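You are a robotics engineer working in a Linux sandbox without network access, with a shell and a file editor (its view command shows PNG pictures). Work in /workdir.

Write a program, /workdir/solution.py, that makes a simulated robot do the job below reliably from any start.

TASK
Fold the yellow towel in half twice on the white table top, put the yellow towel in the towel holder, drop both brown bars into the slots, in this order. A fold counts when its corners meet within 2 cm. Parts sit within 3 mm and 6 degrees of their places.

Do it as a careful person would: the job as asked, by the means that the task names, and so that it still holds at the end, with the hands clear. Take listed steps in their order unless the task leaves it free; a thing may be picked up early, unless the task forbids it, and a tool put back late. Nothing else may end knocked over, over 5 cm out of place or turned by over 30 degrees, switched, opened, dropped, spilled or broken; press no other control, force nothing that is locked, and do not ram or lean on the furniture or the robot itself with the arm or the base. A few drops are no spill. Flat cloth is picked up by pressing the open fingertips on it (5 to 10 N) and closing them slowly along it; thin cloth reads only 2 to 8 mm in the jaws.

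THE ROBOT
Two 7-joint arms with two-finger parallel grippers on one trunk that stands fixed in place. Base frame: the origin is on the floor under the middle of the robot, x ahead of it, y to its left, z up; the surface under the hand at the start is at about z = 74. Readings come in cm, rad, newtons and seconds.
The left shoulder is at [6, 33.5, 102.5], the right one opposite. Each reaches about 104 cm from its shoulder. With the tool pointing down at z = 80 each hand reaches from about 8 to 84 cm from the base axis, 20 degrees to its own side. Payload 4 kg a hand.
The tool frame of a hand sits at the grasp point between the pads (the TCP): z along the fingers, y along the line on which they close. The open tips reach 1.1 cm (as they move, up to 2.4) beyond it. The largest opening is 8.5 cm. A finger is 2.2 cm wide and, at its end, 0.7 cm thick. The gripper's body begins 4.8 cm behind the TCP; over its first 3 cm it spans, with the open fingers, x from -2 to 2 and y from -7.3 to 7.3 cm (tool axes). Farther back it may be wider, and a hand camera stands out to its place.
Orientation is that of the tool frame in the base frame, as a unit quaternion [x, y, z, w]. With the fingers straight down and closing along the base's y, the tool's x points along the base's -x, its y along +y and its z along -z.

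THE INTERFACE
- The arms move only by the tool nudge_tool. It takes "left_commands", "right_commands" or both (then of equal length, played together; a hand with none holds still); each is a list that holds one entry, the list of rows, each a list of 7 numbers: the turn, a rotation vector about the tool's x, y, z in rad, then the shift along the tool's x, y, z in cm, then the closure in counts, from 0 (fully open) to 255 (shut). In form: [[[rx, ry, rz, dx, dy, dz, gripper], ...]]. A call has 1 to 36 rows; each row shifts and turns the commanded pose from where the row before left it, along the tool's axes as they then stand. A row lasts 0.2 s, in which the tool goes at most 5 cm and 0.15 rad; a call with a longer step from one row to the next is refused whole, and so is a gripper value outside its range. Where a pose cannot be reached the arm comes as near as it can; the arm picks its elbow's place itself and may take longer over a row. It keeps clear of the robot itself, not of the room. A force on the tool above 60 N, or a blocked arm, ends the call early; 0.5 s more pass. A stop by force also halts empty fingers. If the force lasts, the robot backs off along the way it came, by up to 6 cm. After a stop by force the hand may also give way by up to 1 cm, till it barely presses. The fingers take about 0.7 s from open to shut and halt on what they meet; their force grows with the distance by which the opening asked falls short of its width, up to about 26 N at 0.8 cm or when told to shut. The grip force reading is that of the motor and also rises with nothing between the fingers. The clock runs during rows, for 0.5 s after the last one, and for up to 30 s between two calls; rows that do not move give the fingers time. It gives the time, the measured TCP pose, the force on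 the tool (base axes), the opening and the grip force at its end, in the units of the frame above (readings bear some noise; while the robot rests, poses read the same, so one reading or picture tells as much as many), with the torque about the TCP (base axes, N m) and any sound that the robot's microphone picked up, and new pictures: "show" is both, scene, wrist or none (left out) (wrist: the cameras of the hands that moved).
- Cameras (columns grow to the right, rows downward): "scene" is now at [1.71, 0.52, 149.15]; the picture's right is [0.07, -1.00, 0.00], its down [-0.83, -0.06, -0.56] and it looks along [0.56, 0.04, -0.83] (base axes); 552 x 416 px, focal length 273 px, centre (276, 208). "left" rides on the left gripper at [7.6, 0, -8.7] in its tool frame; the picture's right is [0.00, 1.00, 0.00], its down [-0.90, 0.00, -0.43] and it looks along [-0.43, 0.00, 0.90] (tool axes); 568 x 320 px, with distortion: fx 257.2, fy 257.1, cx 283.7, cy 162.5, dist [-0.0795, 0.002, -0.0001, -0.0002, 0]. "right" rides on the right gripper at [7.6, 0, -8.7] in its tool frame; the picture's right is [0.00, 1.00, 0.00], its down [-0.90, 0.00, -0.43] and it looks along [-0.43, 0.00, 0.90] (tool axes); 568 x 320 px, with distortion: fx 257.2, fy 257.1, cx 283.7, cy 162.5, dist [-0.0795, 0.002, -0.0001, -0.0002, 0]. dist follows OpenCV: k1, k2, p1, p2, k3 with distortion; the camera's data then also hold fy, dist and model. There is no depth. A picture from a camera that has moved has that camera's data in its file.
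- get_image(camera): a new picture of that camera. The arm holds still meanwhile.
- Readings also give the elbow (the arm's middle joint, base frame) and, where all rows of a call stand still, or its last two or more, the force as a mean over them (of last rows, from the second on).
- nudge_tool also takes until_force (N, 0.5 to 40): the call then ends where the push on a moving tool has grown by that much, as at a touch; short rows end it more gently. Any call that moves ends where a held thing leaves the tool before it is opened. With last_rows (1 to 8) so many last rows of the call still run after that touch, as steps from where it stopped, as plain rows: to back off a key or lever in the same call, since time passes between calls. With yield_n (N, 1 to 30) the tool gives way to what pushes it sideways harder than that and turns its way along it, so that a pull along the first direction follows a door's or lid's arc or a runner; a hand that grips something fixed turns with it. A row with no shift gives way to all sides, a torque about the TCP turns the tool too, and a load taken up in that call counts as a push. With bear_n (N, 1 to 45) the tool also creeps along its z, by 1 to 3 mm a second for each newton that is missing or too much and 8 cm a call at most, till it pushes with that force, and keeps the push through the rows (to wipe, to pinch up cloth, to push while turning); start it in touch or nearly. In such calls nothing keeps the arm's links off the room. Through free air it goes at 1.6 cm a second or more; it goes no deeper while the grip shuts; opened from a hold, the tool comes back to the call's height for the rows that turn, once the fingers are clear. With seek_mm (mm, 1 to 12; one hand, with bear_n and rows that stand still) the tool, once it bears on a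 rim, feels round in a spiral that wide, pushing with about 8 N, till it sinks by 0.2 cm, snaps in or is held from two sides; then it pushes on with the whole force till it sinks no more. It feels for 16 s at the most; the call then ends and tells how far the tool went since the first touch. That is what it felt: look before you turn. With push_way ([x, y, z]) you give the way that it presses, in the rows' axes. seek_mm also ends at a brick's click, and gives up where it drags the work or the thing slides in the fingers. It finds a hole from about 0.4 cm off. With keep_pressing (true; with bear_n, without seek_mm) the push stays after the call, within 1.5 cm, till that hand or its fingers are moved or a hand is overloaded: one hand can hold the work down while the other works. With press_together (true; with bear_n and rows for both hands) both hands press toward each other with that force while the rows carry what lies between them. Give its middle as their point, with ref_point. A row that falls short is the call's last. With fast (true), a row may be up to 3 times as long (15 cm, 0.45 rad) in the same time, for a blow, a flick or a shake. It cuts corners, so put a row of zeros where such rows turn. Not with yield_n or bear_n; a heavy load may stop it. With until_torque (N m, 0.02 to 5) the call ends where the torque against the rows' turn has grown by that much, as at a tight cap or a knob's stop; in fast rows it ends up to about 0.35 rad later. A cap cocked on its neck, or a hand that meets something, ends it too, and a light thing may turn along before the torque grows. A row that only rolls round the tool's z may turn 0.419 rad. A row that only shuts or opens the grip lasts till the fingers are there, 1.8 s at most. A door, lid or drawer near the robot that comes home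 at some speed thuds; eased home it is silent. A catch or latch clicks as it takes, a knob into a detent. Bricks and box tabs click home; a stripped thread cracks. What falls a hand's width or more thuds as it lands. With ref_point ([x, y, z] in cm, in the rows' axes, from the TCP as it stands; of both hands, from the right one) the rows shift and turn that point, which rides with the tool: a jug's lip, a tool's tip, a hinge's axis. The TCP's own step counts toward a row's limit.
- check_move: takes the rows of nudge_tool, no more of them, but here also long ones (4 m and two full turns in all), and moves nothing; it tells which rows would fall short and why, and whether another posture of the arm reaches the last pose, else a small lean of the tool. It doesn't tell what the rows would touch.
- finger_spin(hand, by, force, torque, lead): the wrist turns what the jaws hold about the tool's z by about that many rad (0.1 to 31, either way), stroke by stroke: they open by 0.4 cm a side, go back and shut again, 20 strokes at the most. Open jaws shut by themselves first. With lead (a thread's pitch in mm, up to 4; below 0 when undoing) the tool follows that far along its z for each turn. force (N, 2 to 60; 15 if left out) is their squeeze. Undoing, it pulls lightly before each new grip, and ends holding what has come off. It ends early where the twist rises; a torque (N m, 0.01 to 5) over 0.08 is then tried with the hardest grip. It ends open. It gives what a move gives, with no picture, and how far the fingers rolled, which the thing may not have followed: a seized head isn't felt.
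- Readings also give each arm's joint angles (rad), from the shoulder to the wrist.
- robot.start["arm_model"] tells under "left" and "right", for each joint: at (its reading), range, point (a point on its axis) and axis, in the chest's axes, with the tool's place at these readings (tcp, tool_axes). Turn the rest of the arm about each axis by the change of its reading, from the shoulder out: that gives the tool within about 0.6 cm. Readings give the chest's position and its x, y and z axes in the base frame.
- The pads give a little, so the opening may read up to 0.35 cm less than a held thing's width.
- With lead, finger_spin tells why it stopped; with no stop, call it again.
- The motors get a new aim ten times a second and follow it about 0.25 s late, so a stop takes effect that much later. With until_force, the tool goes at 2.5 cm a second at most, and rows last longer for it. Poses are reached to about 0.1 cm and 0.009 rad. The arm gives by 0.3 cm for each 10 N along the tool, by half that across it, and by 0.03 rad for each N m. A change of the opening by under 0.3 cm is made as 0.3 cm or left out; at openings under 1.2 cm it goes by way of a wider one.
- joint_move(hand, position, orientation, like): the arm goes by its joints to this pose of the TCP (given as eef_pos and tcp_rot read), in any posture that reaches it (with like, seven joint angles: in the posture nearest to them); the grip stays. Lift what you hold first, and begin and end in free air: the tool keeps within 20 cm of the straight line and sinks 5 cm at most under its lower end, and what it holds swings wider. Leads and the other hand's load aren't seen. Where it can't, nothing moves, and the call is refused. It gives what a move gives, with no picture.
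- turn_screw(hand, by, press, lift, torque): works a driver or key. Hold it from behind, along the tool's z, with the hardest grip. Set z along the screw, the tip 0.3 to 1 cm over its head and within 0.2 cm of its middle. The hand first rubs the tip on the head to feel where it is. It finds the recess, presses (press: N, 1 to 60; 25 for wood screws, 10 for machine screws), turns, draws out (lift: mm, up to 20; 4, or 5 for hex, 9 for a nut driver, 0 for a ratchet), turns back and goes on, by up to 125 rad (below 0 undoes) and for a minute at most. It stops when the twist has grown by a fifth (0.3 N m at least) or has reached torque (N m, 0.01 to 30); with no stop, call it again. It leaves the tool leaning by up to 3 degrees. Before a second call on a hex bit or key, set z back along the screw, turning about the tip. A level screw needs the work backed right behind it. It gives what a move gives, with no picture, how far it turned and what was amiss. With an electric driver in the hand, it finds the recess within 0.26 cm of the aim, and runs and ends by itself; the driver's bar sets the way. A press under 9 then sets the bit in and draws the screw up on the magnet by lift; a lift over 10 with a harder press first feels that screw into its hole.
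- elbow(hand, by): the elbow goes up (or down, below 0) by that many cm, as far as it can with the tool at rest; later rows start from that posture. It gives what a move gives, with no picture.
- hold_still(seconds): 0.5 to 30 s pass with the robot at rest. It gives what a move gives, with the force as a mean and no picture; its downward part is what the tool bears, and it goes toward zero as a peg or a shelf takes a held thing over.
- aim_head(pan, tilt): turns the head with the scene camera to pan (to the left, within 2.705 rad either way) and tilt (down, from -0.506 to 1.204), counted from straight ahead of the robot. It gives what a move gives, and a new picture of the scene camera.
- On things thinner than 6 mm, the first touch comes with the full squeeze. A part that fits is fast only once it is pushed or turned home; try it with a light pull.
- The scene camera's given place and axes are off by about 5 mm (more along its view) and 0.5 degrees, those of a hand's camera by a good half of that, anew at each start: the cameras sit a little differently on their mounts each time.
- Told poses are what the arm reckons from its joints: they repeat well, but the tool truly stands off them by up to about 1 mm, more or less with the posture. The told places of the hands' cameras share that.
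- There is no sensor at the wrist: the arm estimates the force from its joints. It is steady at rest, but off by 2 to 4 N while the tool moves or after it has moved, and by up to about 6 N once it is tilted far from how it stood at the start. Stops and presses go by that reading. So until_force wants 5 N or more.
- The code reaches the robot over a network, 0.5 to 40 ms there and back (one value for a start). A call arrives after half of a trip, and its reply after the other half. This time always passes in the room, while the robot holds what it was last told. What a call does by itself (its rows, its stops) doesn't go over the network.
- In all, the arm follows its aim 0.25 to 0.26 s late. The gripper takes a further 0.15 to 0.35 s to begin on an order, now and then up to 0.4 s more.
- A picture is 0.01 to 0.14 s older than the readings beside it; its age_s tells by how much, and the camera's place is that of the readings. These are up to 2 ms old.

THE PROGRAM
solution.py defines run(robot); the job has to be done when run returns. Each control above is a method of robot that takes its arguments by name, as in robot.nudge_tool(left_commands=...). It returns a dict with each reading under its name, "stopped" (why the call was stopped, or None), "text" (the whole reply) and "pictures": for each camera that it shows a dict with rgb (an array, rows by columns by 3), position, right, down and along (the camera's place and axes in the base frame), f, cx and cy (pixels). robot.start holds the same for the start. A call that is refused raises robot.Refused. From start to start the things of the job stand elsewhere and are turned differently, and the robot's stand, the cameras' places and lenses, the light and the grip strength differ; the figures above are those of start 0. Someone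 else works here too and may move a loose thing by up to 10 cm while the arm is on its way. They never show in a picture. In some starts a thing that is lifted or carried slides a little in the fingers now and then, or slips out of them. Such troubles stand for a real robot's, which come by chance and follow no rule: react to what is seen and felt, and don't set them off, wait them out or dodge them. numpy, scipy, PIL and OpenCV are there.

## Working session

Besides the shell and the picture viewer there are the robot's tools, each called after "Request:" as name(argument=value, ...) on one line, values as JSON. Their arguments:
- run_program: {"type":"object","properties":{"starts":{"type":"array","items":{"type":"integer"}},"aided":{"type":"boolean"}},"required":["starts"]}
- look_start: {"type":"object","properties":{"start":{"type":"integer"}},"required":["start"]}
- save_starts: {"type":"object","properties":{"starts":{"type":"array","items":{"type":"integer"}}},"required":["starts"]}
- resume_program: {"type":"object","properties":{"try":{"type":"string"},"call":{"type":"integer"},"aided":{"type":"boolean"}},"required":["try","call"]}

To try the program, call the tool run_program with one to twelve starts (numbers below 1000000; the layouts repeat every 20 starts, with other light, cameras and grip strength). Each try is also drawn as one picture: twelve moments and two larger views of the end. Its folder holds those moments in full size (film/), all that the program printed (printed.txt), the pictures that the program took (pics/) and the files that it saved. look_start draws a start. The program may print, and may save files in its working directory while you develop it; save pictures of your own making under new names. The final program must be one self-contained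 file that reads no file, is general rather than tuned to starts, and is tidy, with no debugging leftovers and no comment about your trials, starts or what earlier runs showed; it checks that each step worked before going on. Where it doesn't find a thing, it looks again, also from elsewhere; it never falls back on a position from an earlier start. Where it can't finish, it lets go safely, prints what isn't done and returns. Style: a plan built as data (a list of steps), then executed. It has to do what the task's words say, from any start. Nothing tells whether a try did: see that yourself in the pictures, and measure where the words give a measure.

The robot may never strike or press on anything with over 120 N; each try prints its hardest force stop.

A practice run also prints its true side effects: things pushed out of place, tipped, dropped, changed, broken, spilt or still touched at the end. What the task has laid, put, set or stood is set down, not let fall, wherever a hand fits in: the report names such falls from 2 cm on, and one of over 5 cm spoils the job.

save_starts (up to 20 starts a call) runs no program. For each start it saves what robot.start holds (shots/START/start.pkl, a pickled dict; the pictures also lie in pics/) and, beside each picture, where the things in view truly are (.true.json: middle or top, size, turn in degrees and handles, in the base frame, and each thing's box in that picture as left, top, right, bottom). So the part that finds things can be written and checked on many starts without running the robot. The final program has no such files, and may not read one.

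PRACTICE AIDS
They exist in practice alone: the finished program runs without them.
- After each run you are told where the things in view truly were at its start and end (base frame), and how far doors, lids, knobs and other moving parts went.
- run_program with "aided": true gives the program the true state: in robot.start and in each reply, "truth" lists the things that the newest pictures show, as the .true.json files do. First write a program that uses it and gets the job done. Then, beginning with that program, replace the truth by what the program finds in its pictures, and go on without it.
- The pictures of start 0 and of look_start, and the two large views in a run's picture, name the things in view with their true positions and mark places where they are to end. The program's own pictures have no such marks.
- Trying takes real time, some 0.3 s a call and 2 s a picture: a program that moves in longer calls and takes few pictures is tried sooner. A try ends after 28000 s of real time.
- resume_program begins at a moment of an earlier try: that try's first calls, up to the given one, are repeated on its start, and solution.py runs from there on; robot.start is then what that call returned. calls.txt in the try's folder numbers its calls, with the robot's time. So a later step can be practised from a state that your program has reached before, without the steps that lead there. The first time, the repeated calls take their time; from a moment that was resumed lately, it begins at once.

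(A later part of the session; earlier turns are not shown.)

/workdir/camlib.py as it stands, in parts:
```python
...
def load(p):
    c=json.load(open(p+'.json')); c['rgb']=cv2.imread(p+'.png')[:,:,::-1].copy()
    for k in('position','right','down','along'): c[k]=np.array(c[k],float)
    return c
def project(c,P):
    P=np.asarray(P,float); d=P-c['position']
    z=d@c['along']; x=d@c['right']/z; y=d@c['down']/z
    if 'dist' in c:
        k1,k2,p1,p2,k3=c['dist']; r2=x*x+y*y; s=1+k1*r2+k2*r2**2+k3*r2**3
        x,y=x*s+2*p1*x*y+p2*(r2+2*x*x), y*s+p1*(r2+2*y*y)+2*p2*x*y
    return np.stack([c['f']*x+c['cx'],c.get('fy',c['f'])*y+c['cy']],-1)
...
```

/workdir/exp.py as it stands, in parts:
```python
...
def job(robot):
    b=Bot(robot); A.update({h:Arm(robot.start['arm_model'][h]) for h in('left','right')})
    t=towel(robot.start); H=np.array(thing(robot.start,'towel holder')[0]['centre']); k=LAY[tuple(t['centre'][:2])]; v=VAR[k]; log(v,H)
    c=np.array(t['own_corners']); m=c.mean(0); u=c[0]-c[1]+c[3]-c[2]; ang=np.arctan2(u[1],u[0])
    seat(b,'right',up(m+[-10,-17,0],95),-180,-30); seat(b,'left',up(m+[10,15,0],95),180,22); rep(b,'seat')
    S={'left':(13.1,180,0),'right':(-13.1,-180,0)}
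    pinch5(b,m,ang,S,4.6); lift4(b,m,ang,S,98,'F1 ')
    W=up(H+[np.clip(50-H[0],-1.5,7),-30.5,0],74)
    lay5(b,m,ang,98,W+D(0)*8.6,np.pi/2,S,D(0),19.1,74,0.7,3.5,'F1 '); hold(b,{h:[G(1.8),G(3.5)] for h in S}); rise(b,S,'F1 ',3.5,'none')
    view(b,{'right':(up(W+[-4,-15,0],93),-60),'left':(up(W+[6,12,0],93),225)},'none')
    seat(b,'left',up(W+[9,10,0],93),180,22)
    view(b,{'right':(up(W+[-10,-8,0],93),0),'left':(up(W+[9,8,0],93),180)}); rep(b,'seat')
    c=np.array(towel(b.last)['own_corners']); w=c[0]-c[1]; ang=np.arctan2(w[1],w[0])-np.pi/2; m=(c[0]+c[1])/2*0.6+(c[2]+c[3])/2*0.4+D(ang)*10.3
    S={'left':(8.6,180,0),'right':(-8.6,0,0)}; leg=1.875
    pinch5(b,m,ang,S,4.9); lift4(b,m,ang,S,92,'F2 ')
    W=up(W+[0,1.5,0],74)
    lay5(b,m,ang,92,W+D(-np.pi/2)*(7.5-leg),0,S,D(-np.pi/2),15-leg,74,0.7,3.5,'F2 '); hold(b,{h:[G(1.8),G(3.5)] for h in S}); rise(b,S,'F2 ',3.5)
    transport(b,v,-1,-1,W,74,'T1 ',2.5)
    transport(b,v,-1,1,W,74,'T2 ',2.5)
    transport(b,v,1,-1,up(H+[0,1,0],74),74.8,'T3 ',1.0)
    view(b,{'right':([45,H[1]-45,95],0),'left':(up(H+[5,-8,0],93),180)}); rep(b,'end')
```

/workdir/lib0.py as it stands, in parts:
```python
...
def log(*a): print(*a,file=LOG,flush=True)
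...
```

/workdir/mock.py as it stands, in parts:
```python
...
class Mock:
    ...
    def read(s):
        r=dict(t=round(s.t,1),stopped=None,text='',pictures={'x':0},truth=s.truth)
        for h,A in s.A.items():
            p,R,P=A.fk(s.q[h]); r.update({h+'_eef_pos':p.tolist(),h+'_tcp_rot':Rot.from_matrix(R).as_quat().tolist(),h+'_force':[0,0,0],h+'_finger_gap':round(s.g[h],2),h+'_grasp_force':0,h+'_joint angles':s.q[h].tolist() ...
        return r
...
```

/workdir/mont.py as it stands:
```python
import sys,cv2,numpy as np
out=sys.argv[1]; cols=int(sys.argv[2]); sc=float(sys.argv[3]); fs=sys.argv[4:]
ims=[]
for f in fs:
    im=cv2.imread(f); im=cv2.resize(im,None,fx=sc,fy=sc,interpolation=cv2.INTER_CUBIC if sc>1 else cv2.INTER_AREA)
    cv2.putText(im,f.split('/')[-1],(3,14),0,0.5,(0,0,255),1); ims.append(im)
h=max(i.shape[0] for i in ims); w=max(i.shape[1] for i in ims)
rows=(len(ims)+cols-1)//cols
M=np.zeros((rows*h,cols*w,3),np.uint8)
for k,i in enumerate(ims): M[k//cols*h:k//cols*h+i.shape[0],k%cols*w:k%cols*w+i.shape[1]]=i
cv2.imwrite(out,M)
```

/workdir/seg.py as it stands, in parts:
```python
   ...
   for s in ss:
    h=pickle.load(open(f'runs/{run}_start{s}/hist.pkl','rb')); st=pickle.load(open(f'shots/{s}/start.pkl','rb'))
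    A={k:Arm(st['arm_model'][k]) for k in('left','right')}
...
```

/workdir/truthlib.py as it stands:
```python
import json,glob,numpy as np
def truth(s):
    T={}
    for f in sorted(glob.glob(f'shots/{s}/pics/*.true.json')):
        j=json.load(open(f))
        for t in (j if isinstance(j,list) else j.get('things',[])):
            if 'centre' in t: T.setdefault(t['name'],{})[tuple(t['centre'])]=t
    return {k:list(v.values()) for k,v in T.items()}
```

```bash
cd /workdir && cat > lg3.py <<'E'
import sys,pickle,glob,re,numpy as np
run=sys.argv[1]
for d in sorted(glob.glob(f'runs/{run}_start*'),key=lambda d:open(d+'/log.txt').readline()):
    L=open(d+'/log.txt').read().split('\n'); o=['#'+d.split('start')[1]+' '+L[0].split('[')[0]]
    for l in L[1:]:
        if 'stopped' in l or 'reach' in l or 'refused' in l or 'gave' in l: o.append('!'+l.strip()[:60])
        m=re.search(r'M([\d.]+) top([\d.]+)',l); g='/'.join(re.findall(r' g([\d.]+)',l))
        if l.startswith('closed'): o.append('| '+g)
        if l.startswith('bear') and len(sys.argv)>2: o.append('| z'+'/'.join(re.findall(r'([\d.]+) *\] g',l)))
        if re.match(r'(F2|T\d) up',l) and m:
            o.append(l[:2]+' M'+m[1]+' t'+m[2][1:]+' '+l[l.find(' d[[')+2:l.find(' M')].replace('[','').replace('],',';').replace(']','').replace(',-0.1;',';').replace(',-0.2;',';'))
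        if 'width' in l: o.append('w%.1f'%np.mean([float(x) for x in re.findall(r'-?[\d.]+',l)]))
    print(*o)
E
python3 lg3.py 013
```

```text
#7 (3.9, 0.3)  | 0.23/0.23 | 0.35/0.39 F2 M1.2 t5.6 0.5,-0.1;0.5,-0.4,-0.4;0.0,-1.1,-0.5 w14.3 | 0.35/0.9 T1 M1.0 t5.9 -0.3,0.0;-0.1,0.8,-0.4;-0.5,0.6,-0.6 w14.1 | 0.74/0.51 T2 M4.0 t7.4 0.6,-1.9,0.0;0.2,-3.4,0.0;0.2,-4.0,0.1 w14.2 | 0.35/1.21 T3 M1.3 t6.7 0.5,0.4;-0.4,0.4,-0.3;-0.6,0.0,-0.6
#3 (3.9, 0.45)  | 0.28/0.24 | 0.32/0.76 F2 M2.2 t6.9 2.2,0.3,0.3;0.9,0.0,0.1;0.9,-0.4,-0.1 w14.6 | 0.4/1.0 T1 M11.0 t8.0 10.2,4.0,0.1;8.0,5.0;1.2,0.7,-0.1 w16.6 !gave up
#10 (4.3, 0.15)  | 0.24/0.24 | 0.4/0.4 F2 M1.1 t5.5 0.4,-0.1;0.5,-0.4,-0.4;0.1,-1.0,-0.5 w14.2 | 0.72/0.76 T1 M0.6 t6.6 0.3,-0.3;0.4,-0.3,-0.4;-0.1,-0.4,-0.5 w13.6 | 0.79/0.76 T2 M3.3 t6.2 3.0,-1.2,0.8;1.1,-1.7,0.1;1.1,-2.5,0.4 w13.9 | 1.08/0.68 T3 M1.1 t7.1 0.9,0.1;1.0,0.0,-0.3;0.6,-0.8,-0.5
#12 (4.3, 0.3)  | 0.25/0.29 | 0.4/0.5 F2 M1.1 t5.5 0.5;0.7,-0.4,-0.3;0.2,-1.0,-0.4 w14.5 | 0.83/0.76 T1 M0.7 t6.2 0.5,0.0;0.5,-0.2,-0.4;0.0,-0.3,-0.5 w14.0 | 0.86/0.94 T2 M1.8 t6.2 0.3,-0.4,0.0;0.2,-0.9,0.1;0.2,-1.8,0.0 w13.7 | 0.94/0.86 T3 M2.1 t6.8 -0.5,-1.5,0.0;0.1,-2.0;-0.2,-2.1,-0.3
#0 (4.3, 0.3)  | 0.33/0.24 | 0.92/0.4 !right hand out of reach, approached as far as the arm can: r F2 M1.7 t7.6 0.9,1.4;0.6,1.1,-0.3;0.8,0.4,-0.5 w15.0 | 0.48/0.4 T1 M2.1 t7.2 1.0,1.8;-0.1,1.6,-0.5;0.5,1.6,-0.6 w14.2 | 1.08/0.44 T2 M11.4 t6.5 1.7,-9.2,0.0;0.2,-9.4,0.0;1.9,-11.2,0.0 w13.1 !gave up
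#6 (4.3, 0.45)  | 0.28/0.25 | 0.35/0.47 F2 M1.8 t5.5 0.1,0.3;-0.5,-0.5,-0.4;-1.1,-1.0,-0.5 w14.4 | 0.45/0.45 T1 M1.8 t6.1 0.5,1.2;-0.6,0.9,-0.4;-1.2,1.0,-0.6 w14.4 | 0.75/0.68 T2 M5.1 t7.3 1.7,-0.3,0.0;-2.4,-1.9,0.0;-2.6,-3.0,0.0 w14.1 | 0.85/1.25 T3 M4.4 t7.3 1.3,0.1,0.5;-2.9,0.4,-0.7;-2.6,0.3,-0.8
#5 (4.3, 0.45)  | 0.25/0.25 | 0.4/0.4 F2 M1.0 t5.6 0.4,-0.1;0.5,-0.4,-0.4;0.2,-0.9,-0.5 w14.2 | 0.61/0.8 T1 M1.5 t6.6 -0.1,-0.4;-0.5,-0.7,-0.5;-0.9,-1.0,-0.6 w13.3 | 0.84/0.84 T2 M2.9 t7.0 0.2,-1.8,0.0;-1.0,-2.0,0.0;-1.3,-2.6,0.1 w12.7 | 0.84/0.47 T3 M1.4 t6.5 0.6,0.0;-0.4,-0.5,-0.4;-0.5,-0.8,-0.5
#15 (4.3, 0.6)  | 0.27/0.27 | 0.46/0.42 F2 M1.2 t5.7 0.2,-0.2;0.3,-0.5,-0.4;-0.1,-1.1,-0.5 w14.2 | 0.91/0.84 T1 M0.9 t6.5 0.2,-0.3;0.0,-0.6,-0.3;-0.2,-0.8,-0.4 w13.7 | 0.61/0.87 T2 M1.4 t6.4 0.1,-0.6,0.0;-0.7,-0.5,0.1;-0.8,-1.2,0.0 w12.9 | 0.65/1.06 T3 M2.8 t6.5 0.5,0.3,-0.3;0.1,-1.4,-0.4;1.9,-2.0,-0.4
#1 (4.7, 0.3)  | 0.25/0.28 | 0.39/0.39 F2 M1.1 t5.5 0.2,-0.2;0.4,-0.5,-0.4;0.0,-1.0,-0.5 w14.2 | 0.39/0.76 T1 M1.1 t6.6 -0.2,-0.3;-0.8,-0.6;-0.8,-0.6,-0.4 w13.3 | 0.53/1.09 T2 M2.1 t6.9 -0.3,-0.3,0.1;-1.4,-0.3,0.3;-0.8,-1.9,0.0 w12.8 | 1.12/1.09 T3 M3.3 t7.6 -0.8,-1.7,-0.7;-2.0,-2.5,-0.9;-1.2,-1.9,-1.1
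#14 (4.7, 0.45)  | 0.32/0.32 | 0.36/0.48 F2 M1.2 t5.5 0.3,0.0;0.4,-0.5,-0.4;-0.1,-1.1,-0.5 w14.5 | 0.55/0.84 T1 M1.6 t6.7 -0.2,-0.2;-0.8,-0.7,-0.4;-1.3,-0.7,-0.6 w13.4 | 0.89/0.89 T2 M2.5 t6.6 0.0,-0.8,0.0;-0.8,-1.0,0.1;-1.0,-2.3,0.0 w13.4 | 1.08/1.08 T3 M2.7 t7.4 1.0,0.2;0.4,-0.3,-0.7;-1.1,-1.5,-0.7
#11 (7.6, 0.3)  | 0.24/0.28 | 0.32/0.36 F2 M1.3 t5.5 0.3,-0.2;0.4,-0.7,-0.4;-0.1,-1.2,-0.5 w14.2 | 0.76/0.76 T1 M0.7 t7.5 0.2,-0.2;0.2,-0.3,-0.3;-0.3,-0.3,-0.5 w12.1 | 0.72/1.44 T2 M1.9 t7.2 0.4,-0.7,0.1;0.4,0.5,0.3;0.3,-1.4,0.3 w8.8 | 0.8/1.32 T3 M5.1 t8.6 0.7,-0.6;0.2,-1.6;0.8,-5.0,-0.1
#19 (7.6, 0.45)  | 0.25/0.25 | 0.36/0.4 F2 M1.1 t5.5 0.5,-0.1;0.6,-0.4,-0.4;0.0,-1.0,-0.5 w14.2 | 0.76/0.72 T1 M0.6 t7.5 0.4,-0.1;0.4,-0.3,-0.4;0.1,-0.3,-0.5 w12.6 | 0.72/0.8 T2 M1.3 t7.4 0.5,-0.3,0.1;0.7,-0.9,0.3;0.4,-1.1,0.5 w10.8 | 0.8/1.01 T3 M1.6 t9.2 0.4,-0.6;0.5,-1.0,-0.3;0.2,-1.5,-0.4
```

```bash
cd /workdir && for s in 0 3 6 11; do sed -n '/F1 laid/,/F2 lift/p' runs/013_start$s/log.txt | grep -E 'F1 laid|seat|closed|reach' | cut -c1-190; done; ls runs/013_start3/pics | grep left.png | tr '\n' ' '; python3 mont.py v/a.png 3 0.8 runs/013_start0/pics/{021_left,025_left,025_right}.png runs/013_start3/pics/{021_left,025_left,025_right}.png 2>&1 | tail -1
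```

```text
F1 laid l:[66.1 18.3 74.6] g0.29 e26/6 r:[66.2 -8.  74.8] g0.24 e-26/-55 | [46.5 18.7 74.3] d[[0.8,0.7,-0.2],[1.5,-29.0,-0.2],[2.4,-29.9,-0.1]] M30.6 top76.1
seat l:[66.5 13.  92.9] g8.47 e27/20 r:[47.5 -3.  93. ] g8.51 e-34/-63 | [46.5 18.7 74.3] d[[0.8,0.7,-0.2],[1.5,-29.0,-0.2],[2.4,-29.9,-0.1]] M30.6 top76.1
closed l:[66.7  5.5 74.2] g0.92 e22/20 r:[49.4  4.5 74.2] g0.4 e-26/-64 | [46.7 16.5 74.2] d[[0.8,1.1,-0.1],[1.1,-24.8,-0.1],[1.7,-25.4,0.0]] M26.5 top76.0
F1 laid l:[61.  23.3 74.6] g0.24 e29/5 r:[61.1 -3.  74.7] g0.24 e-26/-54 | [42.  24.6 74.1] d[[1.8,0.2,0.0],[1.4,-29.5,0.0],[1.4,-29.9,0.2]] M30.1 top75.8
seat l:[61.4 18.  93. ] g8.52 e33/21 r:[42.5  2.  93. ] g8.52 e-29/-62 | [41.9 24.7 74.1] d[[1.8,0.2,0.0],[1.5,-29.5,0.0],[1.5,-30.0,0.2]] M30.2 top76.5
closed l:[61.8 10.7 74.2] g0.32 e27/21 r:[44.7 10.1 74.5] g0.76 e-21/-63 | [41.9 22.9 74.1] d[[1.9,0.2,0.0],[1.6,-26.2,0.0],[1.6,-26.6,0.2]] M26.8 top76.9
F1 laid l:[58.6 18.1 74.7] g0.28 e27/8 r:[58.6 -8.  74.7] g0.25 e-33/-65 | [39.1 19.  74.2] d[[0.5,0.1,-0.1],[1.7,-29.5,-0.1],[1.3,-29.9,0.1]] M30.0 top76.1
seat l:[59. 13. 93.] g8.53 e31/21 r:[40. -3. 93.] g8.47 e-34/-75 | [39.1 19.  74.2] d[[0.5,0.1,-0.1],[1.7,-29.5,-0.1],[1.3,-29.9,0.1]] M30.0 top75.2
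closed l:[58.9  4.8 74.2] g0.35 e24/21 r:[41.6  4.4 74.3] g0.47 e-26/-74 | [39.9 17.5 74.2] d[[0.4,0.1,-0.1],[0.8,-26.3,-0.1],[0.3,-26.6,0.1]] M26.7 top76.3
F1 laid l:[61.1 18.3 74.7] g0.24 e27/6 r:[61.  -8.2 74.7] g0.28 e-31/-57 | [41.7 20.1 74.2] d[[0.5,0.0,-0.1],[0.6,-29.6,-0.1],[-0.1,-30.0,0.1]] M30.0 top76.0
seat l:[61.5 13.  93. ] g8.52 e30/22 r:[42.5 -3.  93.1] g8.52 e-34/-66 | [41.7 20.1 74.2] d[[0.5,0.0,-0.1],[0.6,-29.6,-0.1],[-0.1,-30.0,0.1]] M30.0 top75.3
closed l:[60.9  5.  74.2] g0.32 e24/22 r:[43.6  5.3 74.3] g0.36 e-25/-66 | [41.8 18.5 74.2] d[[0.6,0.1,-0.1],[0.2,-26.2,-0.1],[-0.2,-26.5,0.1]] M26.6 top76.0
000_left.png 009_left.png 011_left.png 014_left.png 021_left.png 026_left.png 028_left.png 031_left.png 034_left.png 037_left.png 039_left.png 041_left.png 044_left.png 047_left.png 
```

```bash
cd /workdir && python3 mont.py v/a.png 4 0.66 runs/013_start3/pics/{009_left,009_right,021_left,026_right}.png runs/013_start0/pics/{009_left,009_right,021_left,026_left}.png runs/013_start11/pics/{009_left,009_right,021_left,026_left}.png; grep -m1 closed runs/013_start3/log.txt;  grep -m1 closed runs/013_start0/log.txt
```

```text
closed l:[73.9  6.5 74.2] g0.28 e21/17 r:[48.1  2.1 74.4] g0.24 e-22/-30 | [72.5 25.2 74.1] d[[5.1,-37.1,0.0],[-24.3,-40.1,0.0],[-29.4,-6.1,0.0]] M46.9 top75.6
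closed l:[73.6 -1.8 74.3] g0.33 e16/19 r:[46.9 -1.4 74.2] g0.24 e-24/-28 | [74.7 17.3 74.1] d[[-1.6,-38.4,0.0],[-31.1,-35.6,0.0],[-30.0,-1.6,0.0]] M47.3 top75.9
```

View /workdir/v/a.png

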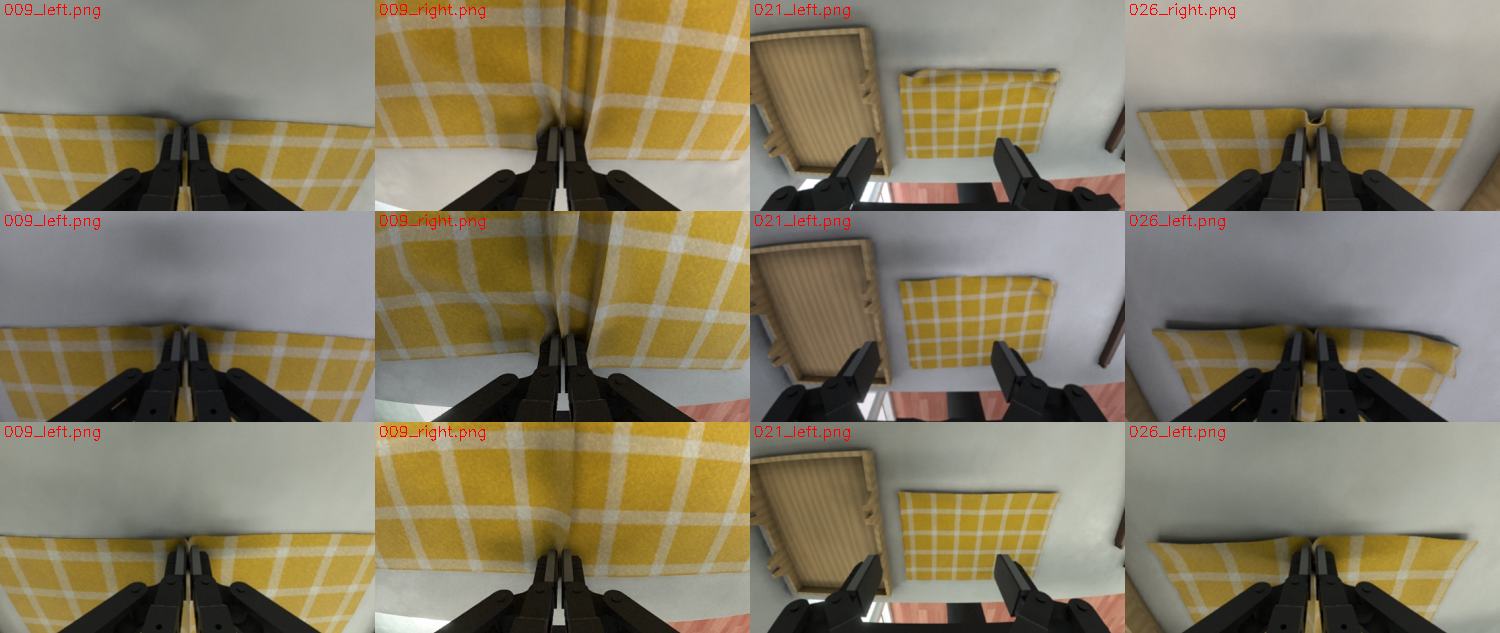

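```bash
cd /workdir && cat > f1.py <<'E'
import pickle,glob,sys,numpy as np
for run in sys.argv[1:]:
  for d in sorted(glob.glob(f'runs/{run}_start*'),key=lambda d:int(d.split('start')[1])):
    h=pickle.load(open(d+'/hist.pkl','rb')); C=lambda r:np.array([t for t in r['truth'] if t['name']=='yellow towel'][0]['own_corners'])
    try:
        cl=[r for t,r in h if t=='closed']; a=C(cl[0]); l=C([r for t,r in h if t=='F1 laid'][0]); b=C(cl[1]); u=C([r for t,r in h if t=='F2 up'][0])
    except Exception: continue
    n=np.linalg.norm
    print(run,d.split('start')[1].rjust(2),'F1 far %.1f near %.1f'%(41.7-n(a[0]-a[3]),41.4-n(a[1]-a[2])),'%.2f/%.2f'%(cl[0]['left_finger_gap'],cl[0]['right_finger_gap']),'z%.1f/%.1f'%(cl[0]['left_eef_pos'][2],cl[0]['right_eef_pos'][2]),'-> %.1f %.1f'%(n(l[0]-l[3]),n(l[1]-l[2])),'| F2 %.1f %.1f'%(30-n(b[0]-b[1]),30-n(b[2]-b[3])),'%.2f/%.2f'%(cl[1]['left_finger_gap'],cl[1]['right_finger_gap']),'M%.1f'%n(u[:,None]-u[None],axis=2).max())
E
python3 f1.py 012 013
```

```text
012  0 F1 far 3.5 near 3.4 0.35/0.29 z76.6/76.6 -> 0.4 0.6 | F2 3.2 3.6 0.40/0.53 M1.3
012  1 F1 far 3.3 near 3.3 0.25/0.28 z76.6/76.6 -> 0.5 0.7 | F2 3.5 3.6 0.45/0.45 M1.1
012  3 F1 far 4.6 near 5.5 0.28/0.40 z76.6/76.6 -> 1.3 0.6 | F2 3.5 3.5 0.36/0.72 M1.7
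012  5 F1 far 3.4 near 3.6 0.25/0.25 z76.5/76.5 -> 0.6 0.7 | F2 3.3 3.5 0.32/0.51 M1.2
012  6 F1 far 3.4 near 3.4 0.25/0.28 z76.6/76.5 -> 0.4 0.7 | F2 3.3 3.5 0.35/0.55 M1.2
012 10 F1 far 3.4 near 6.9 0.24/0.24 z76.5/76.6 -> 1.1 1.5 | F2 4.7 4.0 0.43/0.40 M1.5
012 11 F1 far 3.5 near 5.7 0.24/0.24 z76.5/76.6 -> 0.8 1.1 | F2 4.0 4.1 0.32/0.60 M1.8
012 12 F1 far 3.4 near 3.8 0.29/0.29 z76.5/76.5 -> 0.4 0.6 | F2 3.2 3.4 0.36/0.50 M1.2
012 14 F1 far 3.3 near 7.2 0.29/0.24 z76.6/76.6 -> 0.6 1.1 | F2 3.5 3.8 0.89/0.84 M1.6
012 15 F1 far 3.4 near 3.3 0.27/0.27 z76.6/76.5 -> 0.5 0.6 | F2 3.3 3.4 0.46/0.61 M1.2
012 19 F1 far 3.4 near 3.4 0.25/0.25 z76.6/76.5 -> 0.6 0.8 | F2 3.8 3.7 0.55/0.80 M1.6
013  0 F1 far 3.3 near 7.4 0.33/0.24 z76.7/76.6 -> 1.1 1.3 | F2 4.5 4.1 0.92/0.40 M1.7
013  1 F1 far 3.5 near 3.5 0.25/0.28 z76.6/76.5 -> 0.4 0.7 | F2 3.5 3.7 0.39/0.39 M1.1
013  3 F1 far 4.3 near 7.0 0.28/0.24 z76.6/76.8 -> 1.8 0.4 | F2 3.4 3.6 0.32/0.76 M2.2
013  5 F1 far 3.4 near 3.4 0.25/0.25 z76.5/76.5 -> 0.6 0.7 | F2 3.5 3.6 0.40/0.40 M1.0
013  6 F1 far 3.5 near 4.6 0.28/0.25 z76.6/76.6 -> 0.5 0.6 | F2 3.4 3.6 0.35/0.47 M1.8
013  7 F1 far 3.5 near 3.5 0.23/0.23 z76.7/76.6 -> 0.7 0.5 | F2 3.4 3.6 0.35/0.39 M1.2
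013 10 F1 far 3.4 near 3.4 0.24/0.24 z76.5/76.5 -> 0.4 0.6 | F2 3.4 3.6 0.40/0.40 M1.1
013 11 F1 far 3.5 near 3.4 0.24/0.28 z76.6/76.6 -> 0.5 0.8 | F2 3.5 3.7 0.32/0.36 M1.3
013 12 F1 far 3.4 near 3.6 0.25/0.29 z76.5/76.6 -> 0.5 0.5 | F2 3.3 3.6 0.40/0.50 M1.1
013 14 F1 far 3.5 near 3.8 0.32/0.32 z76.5/76.6 -> 0.4 0.7 | F2 3.3 3.6 0.36/0.48 M1.2
013 15 F1 far 3.4 near 3.4 0.27/0.27 z76.6/76.5 -> 0.4 0.6 | F2 3.5 3.6 0.46/0.42 M1.2
013 19 F1 far 3.4 near 3.3 0.25/0.25 z76.6/76.6 -> 0.6 0.6 | F2 3.4 3.7 0.36/0.40 M1.1
```

```bash
cd /workdir && cat camlib.py && python3 mont.py v/a.png 3 0.9 shots/{1,7,15,13,16,18}/pics/000_scene.png; python3 -c "
import pickle; r=pickle.load(open('shots/1/start.pkl','rb')); print(r.keys()); print({k:v for k,v in r['pictures']['left'].items() if k!='rgb'}); print({k:v for k,v in r['pictures']['scene'].items() if k!='rgb'})"
```

```text
import numpy as np, cv2, json
def load(p):
    c=json.load(open(p+'.json')); c['rgb']=cv2.imread(p+'.png')[:,:,::-1].copy()
    for k in('position','right','down','along'): c[k]=np.array(c[k],float)
    return c
def project(c,P):
    P=np.asarray(P,float); d=P-c['position']
    z=d@c['along']; x=d@c['right']/z; y=d@c['down']/z
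    if 'dist' in c:
        k1,k2,p1,p2,k3=c['dist']; r2=x*x+y*y; s=1+k1*r2+k2*r2**2+k3*r2**3
        x,y=x*s+2*p1*x*y+p2*(r2+2*x*x), y*s+p1*(r2+2*y*y)+2*p2*x*y
    return np.stack([c['f']*x+c['cx'],c.get('fy',c['f'])*y+c['cy']],-1)
def ray(c,uv):
    uv=np.asarray(uv,float).reshape(-1,1,2)
    K=np.array([[c['f'],0,c['cx']],[0,c.get('fy',c['f']),c['cy']],[0,0,1]])
    n=cv2.undistortPointsIter(uv,K,np.array(c.get('dist',np.zeros(5)),float),None,None,(3,30,1e-9)).reshape(-1,2)
    return n[:,:1]*c['right']+n[:,1:]*c['down']+c['along']
def back(c,uv,val,ax=2):
    r=ray(c,uv); return c['position']+r*((val-c['position'][ax])/r[:,ax])[:,None]
def rectify(c,o,u,v,nu,nv,res):
    a,b=np.meshgrid(np.arange(nu)*res,np.arange(nv)*res)
    P=np.array(o)+a[...,None]*np.array(u)+b[...,None]*np.array(v)
    m=project(c,P).astype(np.float32)
    return cv2.remap(c['rgb'],m[...,0],m[...,1],cv2.INTER_CUBIC)
dict_keys(['stopped', 'text', 't', 'left_eef_pos', 'left_tcp_rot', 'left_force', 'left_torque', 'left_finger_gap', 'left_grasp_force', 'left_joint angles', 'left_elbow', 'right_eef_pos', 'right_tcp_rot', 'right_force', 'right_torque', 'right_finger_gap', 'right_grasp_force', 'right_joint angles', 'right_elbow', 'chest position', 'chest axes', 'head pan, tilt', 'pictures', 'arm_model'])
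{'position': array([ 44.25,  16.15, 107.88]), 'right': array([-0.0038,  1.    , -0.0014]), 'down': array([0.9023, 0.0041, 0.4312]), 'along': array([ 4.312e-01,  4.000e-04, -9.023e-01]), 'f': 257.2, 'cx': 283.7, 'cy': 162.5, 'fy': 257.1, 'dist': array([-0.0795,  0.002 , -0.0001, -0.0002,  0.    ]), 'model': 'radial', 'age_s': 0.036}
{'position': array([ 1.1000e-01, -3.7000e-01,  1.4767e+02]), 'right': array([-0.0639, -0.998 ,  0.    ]), 'down': array([-0.9301,  0.0596, -0.3624]), 'along': array([ 0.3616, -0.0232, -0.932 ]), 'f': 206.0, 'cx': 276.0, 'cy': 208.0, 'age_s': 0.052}
```

View /workdir/v/a.png

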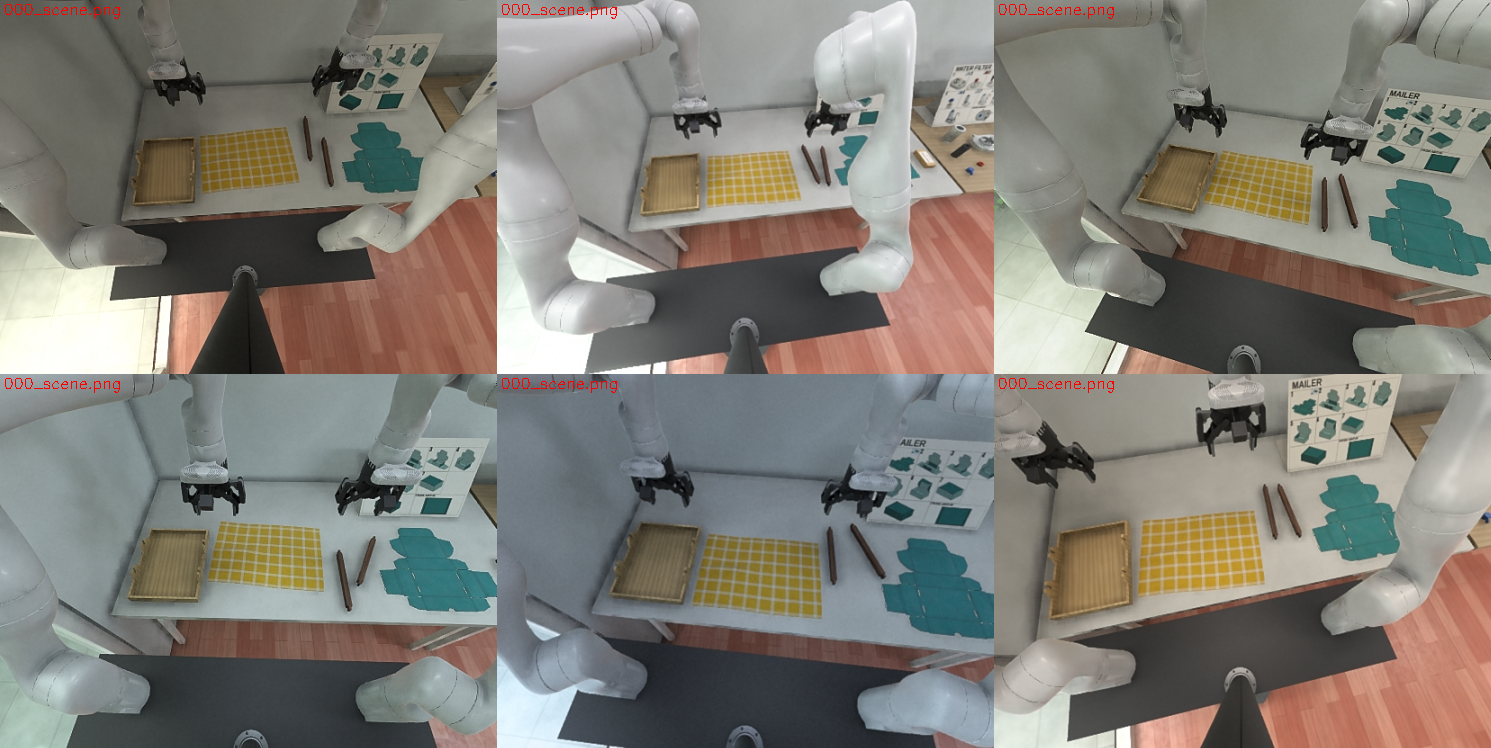

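```bash
cd /workdir && cat > col.py <<'E'
import pickle,numpy as np,cv2
from camlib import *
from truthlib import truth
def white(c):
    im=c['rgb'].astype(np.float32)+4; L=np.log(im); a=L[...,0]-L[...,1]; b=L[...,1]-L[...,2]
    m=(abs(a)<0.2)&(abs(b)<0.25)&(im[...,1]>0.6*np.median(im[...,1]))&(im.max(2)<250)
    return np.median(im[m],0)
def feats(c,P):
    uv=project(c,P); ok=(uv[:,0]>1)&(uv[:,1]>1)&(uv[:,0]<c['rgb'].shape[1]-2)&(uv[:,1]<c['rgb'].shape[0]-2)
    if ok.sum()<20: return None
    uv=np.round(uv[ok]).astype(int); L=np.log((c['rgb'][uv[:,1],uv[:,0]].astype(float)+4)/white(c))
    return np.c_[L[:,0]-L[:,1],L[:,1]-L[:,2],L[:,1]]
rng=np.random.default_rng(0); R={}
def patch(c,ang,a,b,z):
    u=np.array([np.cos(ang),np.sin(ang),0]);v=np.array([-u[1],u[0],0]); t=rng.uniform(-1,1,(600,2))
    return np.array([c[0],c[1],z])+t[:,:1]*a*u+t[:,1:]*b*v
for s in range(20):
    r=pickle.load(open(f'shots/{s}/start.pkl','rb')); T=truth(s)
    for k,c in r['pictures'].items():
        kk='scene' if k=='scene' else 'wrist'
        f=feats(c,patch(T['yellow towel'][0]['centre'],0,11,16,74.1))
        if f is not None:
            f=f[f[:,2]>-1]; f=f[f[:,1]>np.percentile(f[:,1],45)]; R.setdefault((kk,'towel'),[]).append(np.median(f,0))
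        f=feats(c,patch(T['towel holder'][0]['centre'],0,11,8,74.8))
        if f is not None and (f[:,2]>-1.1).sum()>30: R.setdefault((kk,'holder'),[]).append(np.median(f[f[:,2]>-1.1],0))
        for b in T.get('holder bar',[]):
            f=feats(c,patch(b['centre'],np.radians(b['yaw']),10,0.8,75.5))
            if f is not None: f=f[f[:,0]>np.percentile(f[:,0],60)]; R.setdefault((kk,'bar'),[]).append(np.median(f,0))
for k,v in sorted(R.items()): v=np.array(v); print(k,len(v),'min',np.round(v.min(0),2),'p10',np.round(np.percentile(v,10,0),2),'med',np.round(np.median(v,0),2),'max',np.round(v.max(0),2))
E
python3 col.py
```

```text
('scene', 'bar') 40 min [ 0.04  0.   -0.99] p10 [ 0.12  0.05 -0.96] med [ 0.27  0.16 -0.87] max [ 0.32  0.2  -0.07]
('scene', 'holder') 20 min [ 0.16  0.3  -0.37] p10 [ 0.17  0.31 -0.32] med [ 0.18  0.32 -0.27] max [ 0.19  0.33 -0.1 ]
('scene', 'towel') 20 min [ 0.19  0.82 -0.18] p10 [ 0.19  0.88 -0.13] med [ 0.21  0.93 -0.09] max [0.23 1.03 0.04]
('wrist', 'bar') 62 min [ 0.2   0.05 -1.24] p10 [ 0.24  0.11 -1.02] med [ 0.27  0.14 -0.88] max [ 0.32  0.3  -0.6 ]
('wrist', 'holder') 28 min [ 0.14  0.26 -0.43] p10 [ 0.15  0.27 -0.41] med [ 0.17  0.3  -0.24] max [ 0.19  0.34 -0.05]
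('wrist', 'towel') 40 min [ 0.17  0.9  -0.24] p10 [ 0.19  0.93 -0.19] med [ 0.2   1.02 -0.1 ] max [0.23 1.17 0.07]
```

```bash
cd /workdir && python3 - <<'E'
import glob,numpy as np,cv2
from camlib import *
exec(open('col.py').read().split('def feats')[0])
for s in (1,7,15):
  for cam in('left','right'):
    o=[]
    for f in sorted(glob.glob(f'runs/013_start{s}/pics/*_{cam}.png'))[::2]:
        w=white(load(f[:-4])); o.append('%.0f/%.2f/%.2f'%(w[1],np.log(w[0]/w[1]),np.log(w[1]/w[2])))
    print(s,cam,*o)
import pickle
W=np.array([[white(c) for c in pickle.load(open(f'shots/{s}/start.pkl','rb'))['pictures'].values()] for s in range(20)]).reshape(-1,3)
print(W[:,1].min(),W[:,1].max(),np.log(W[:,0]/W[:,1]).round(2).min(),np.log(W[:,0]/W[:,1]).round(2).max(),np.log(W[:,1]/W[:,2]).min(),np.log(W[:,1]/W[:,2]).max())
E
ls runs/013_start7/pics | grep left.png | tail -5; python3 mont.py v/a.png 2 1.3 $(ls runs/013_start7/pics/*_left.png | tail -3) $(ls runs/013_start7/pics/*_right.png | tail -2 | head -1)
```

```text
1 left 107/-0.03/0.05 131/-0.02/0.05 126/-0.02/0.05 122/-0.02/0.06 127/-0.02/0.05 121/-0.03/0.04 110/-0.02/0.04 112/-0.03/0.05 132/-0.02/0.05 130/-0.02/0.05 125/-0.01/0.04 101/0.01/0.07 133/-0.02/0.05
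1 right 122/-0.02/0.05 138/-0.01/0.06 146/-0.01/0.04 139/-0.01/0.05 147/-0.02/0.05 140/-0.01/0.04 143/-0.01/0.04 148/-0.02/0.04 138/-0.01/0.05 150/-0.01/0.05 133/-0.01/0.05 120/-0.01/0.06 148/-0.01/0.05
7 left 163/0.01/0.04 176/0.02/0.03 173/0.03/0.04 181/0.02/0.04 174/0.02/0.03 171/0.02/0.02 167/0.02/0.02 164/0.02/0.03 187/0.02/0.03 204/0.02/0.03 183/0.02/0.04 128/0.04/0.06 202/0.02/0.03
7 right 205/0.02/0.01 194/0.00/0.02 187/0.00/0.01 189/0.00/0.01 175/-0.01/0.01 177/-0.01/0.01 171/-0.01/0.01 178/-0.01/0.01 186/-0.01/0.02 192/-0.01/0.01 188/-0.01/0.01 144/0.01/0.02 194/-0.01/0.01
15 left 133/-0.01/0.05 139/0.00/0.04 159/0.00/0.05 138/0.00/0.04 148/-0.01/0.04 128/-0.01/0.04 140/-0.01/0.04 132/-0.01/0.05 142/-0.01/0.04 154/0.00/0.03 158/0.00/0.04 122/0.01/0.05 154/0.00/0.04
15 right 186/-0.04/0.06 167/-0.03/0.06 178/-0.04/0.06 168/-0.04/0.06 161/-0.04/0.06 144/-0.04/0.08 161/-0.04/0.06 165/-0.04/0.06 168/-0.04/0.06 161/-0.04/0.06 150/-0.05/0.08 122/-0.04/0.08 181/-0.04/0.06
102.0 214.0 -0.08 0.04 -0.061087675 0.0929765
064_left.png
065_left.png
071_left.png
074_left.png
075_left.png
```

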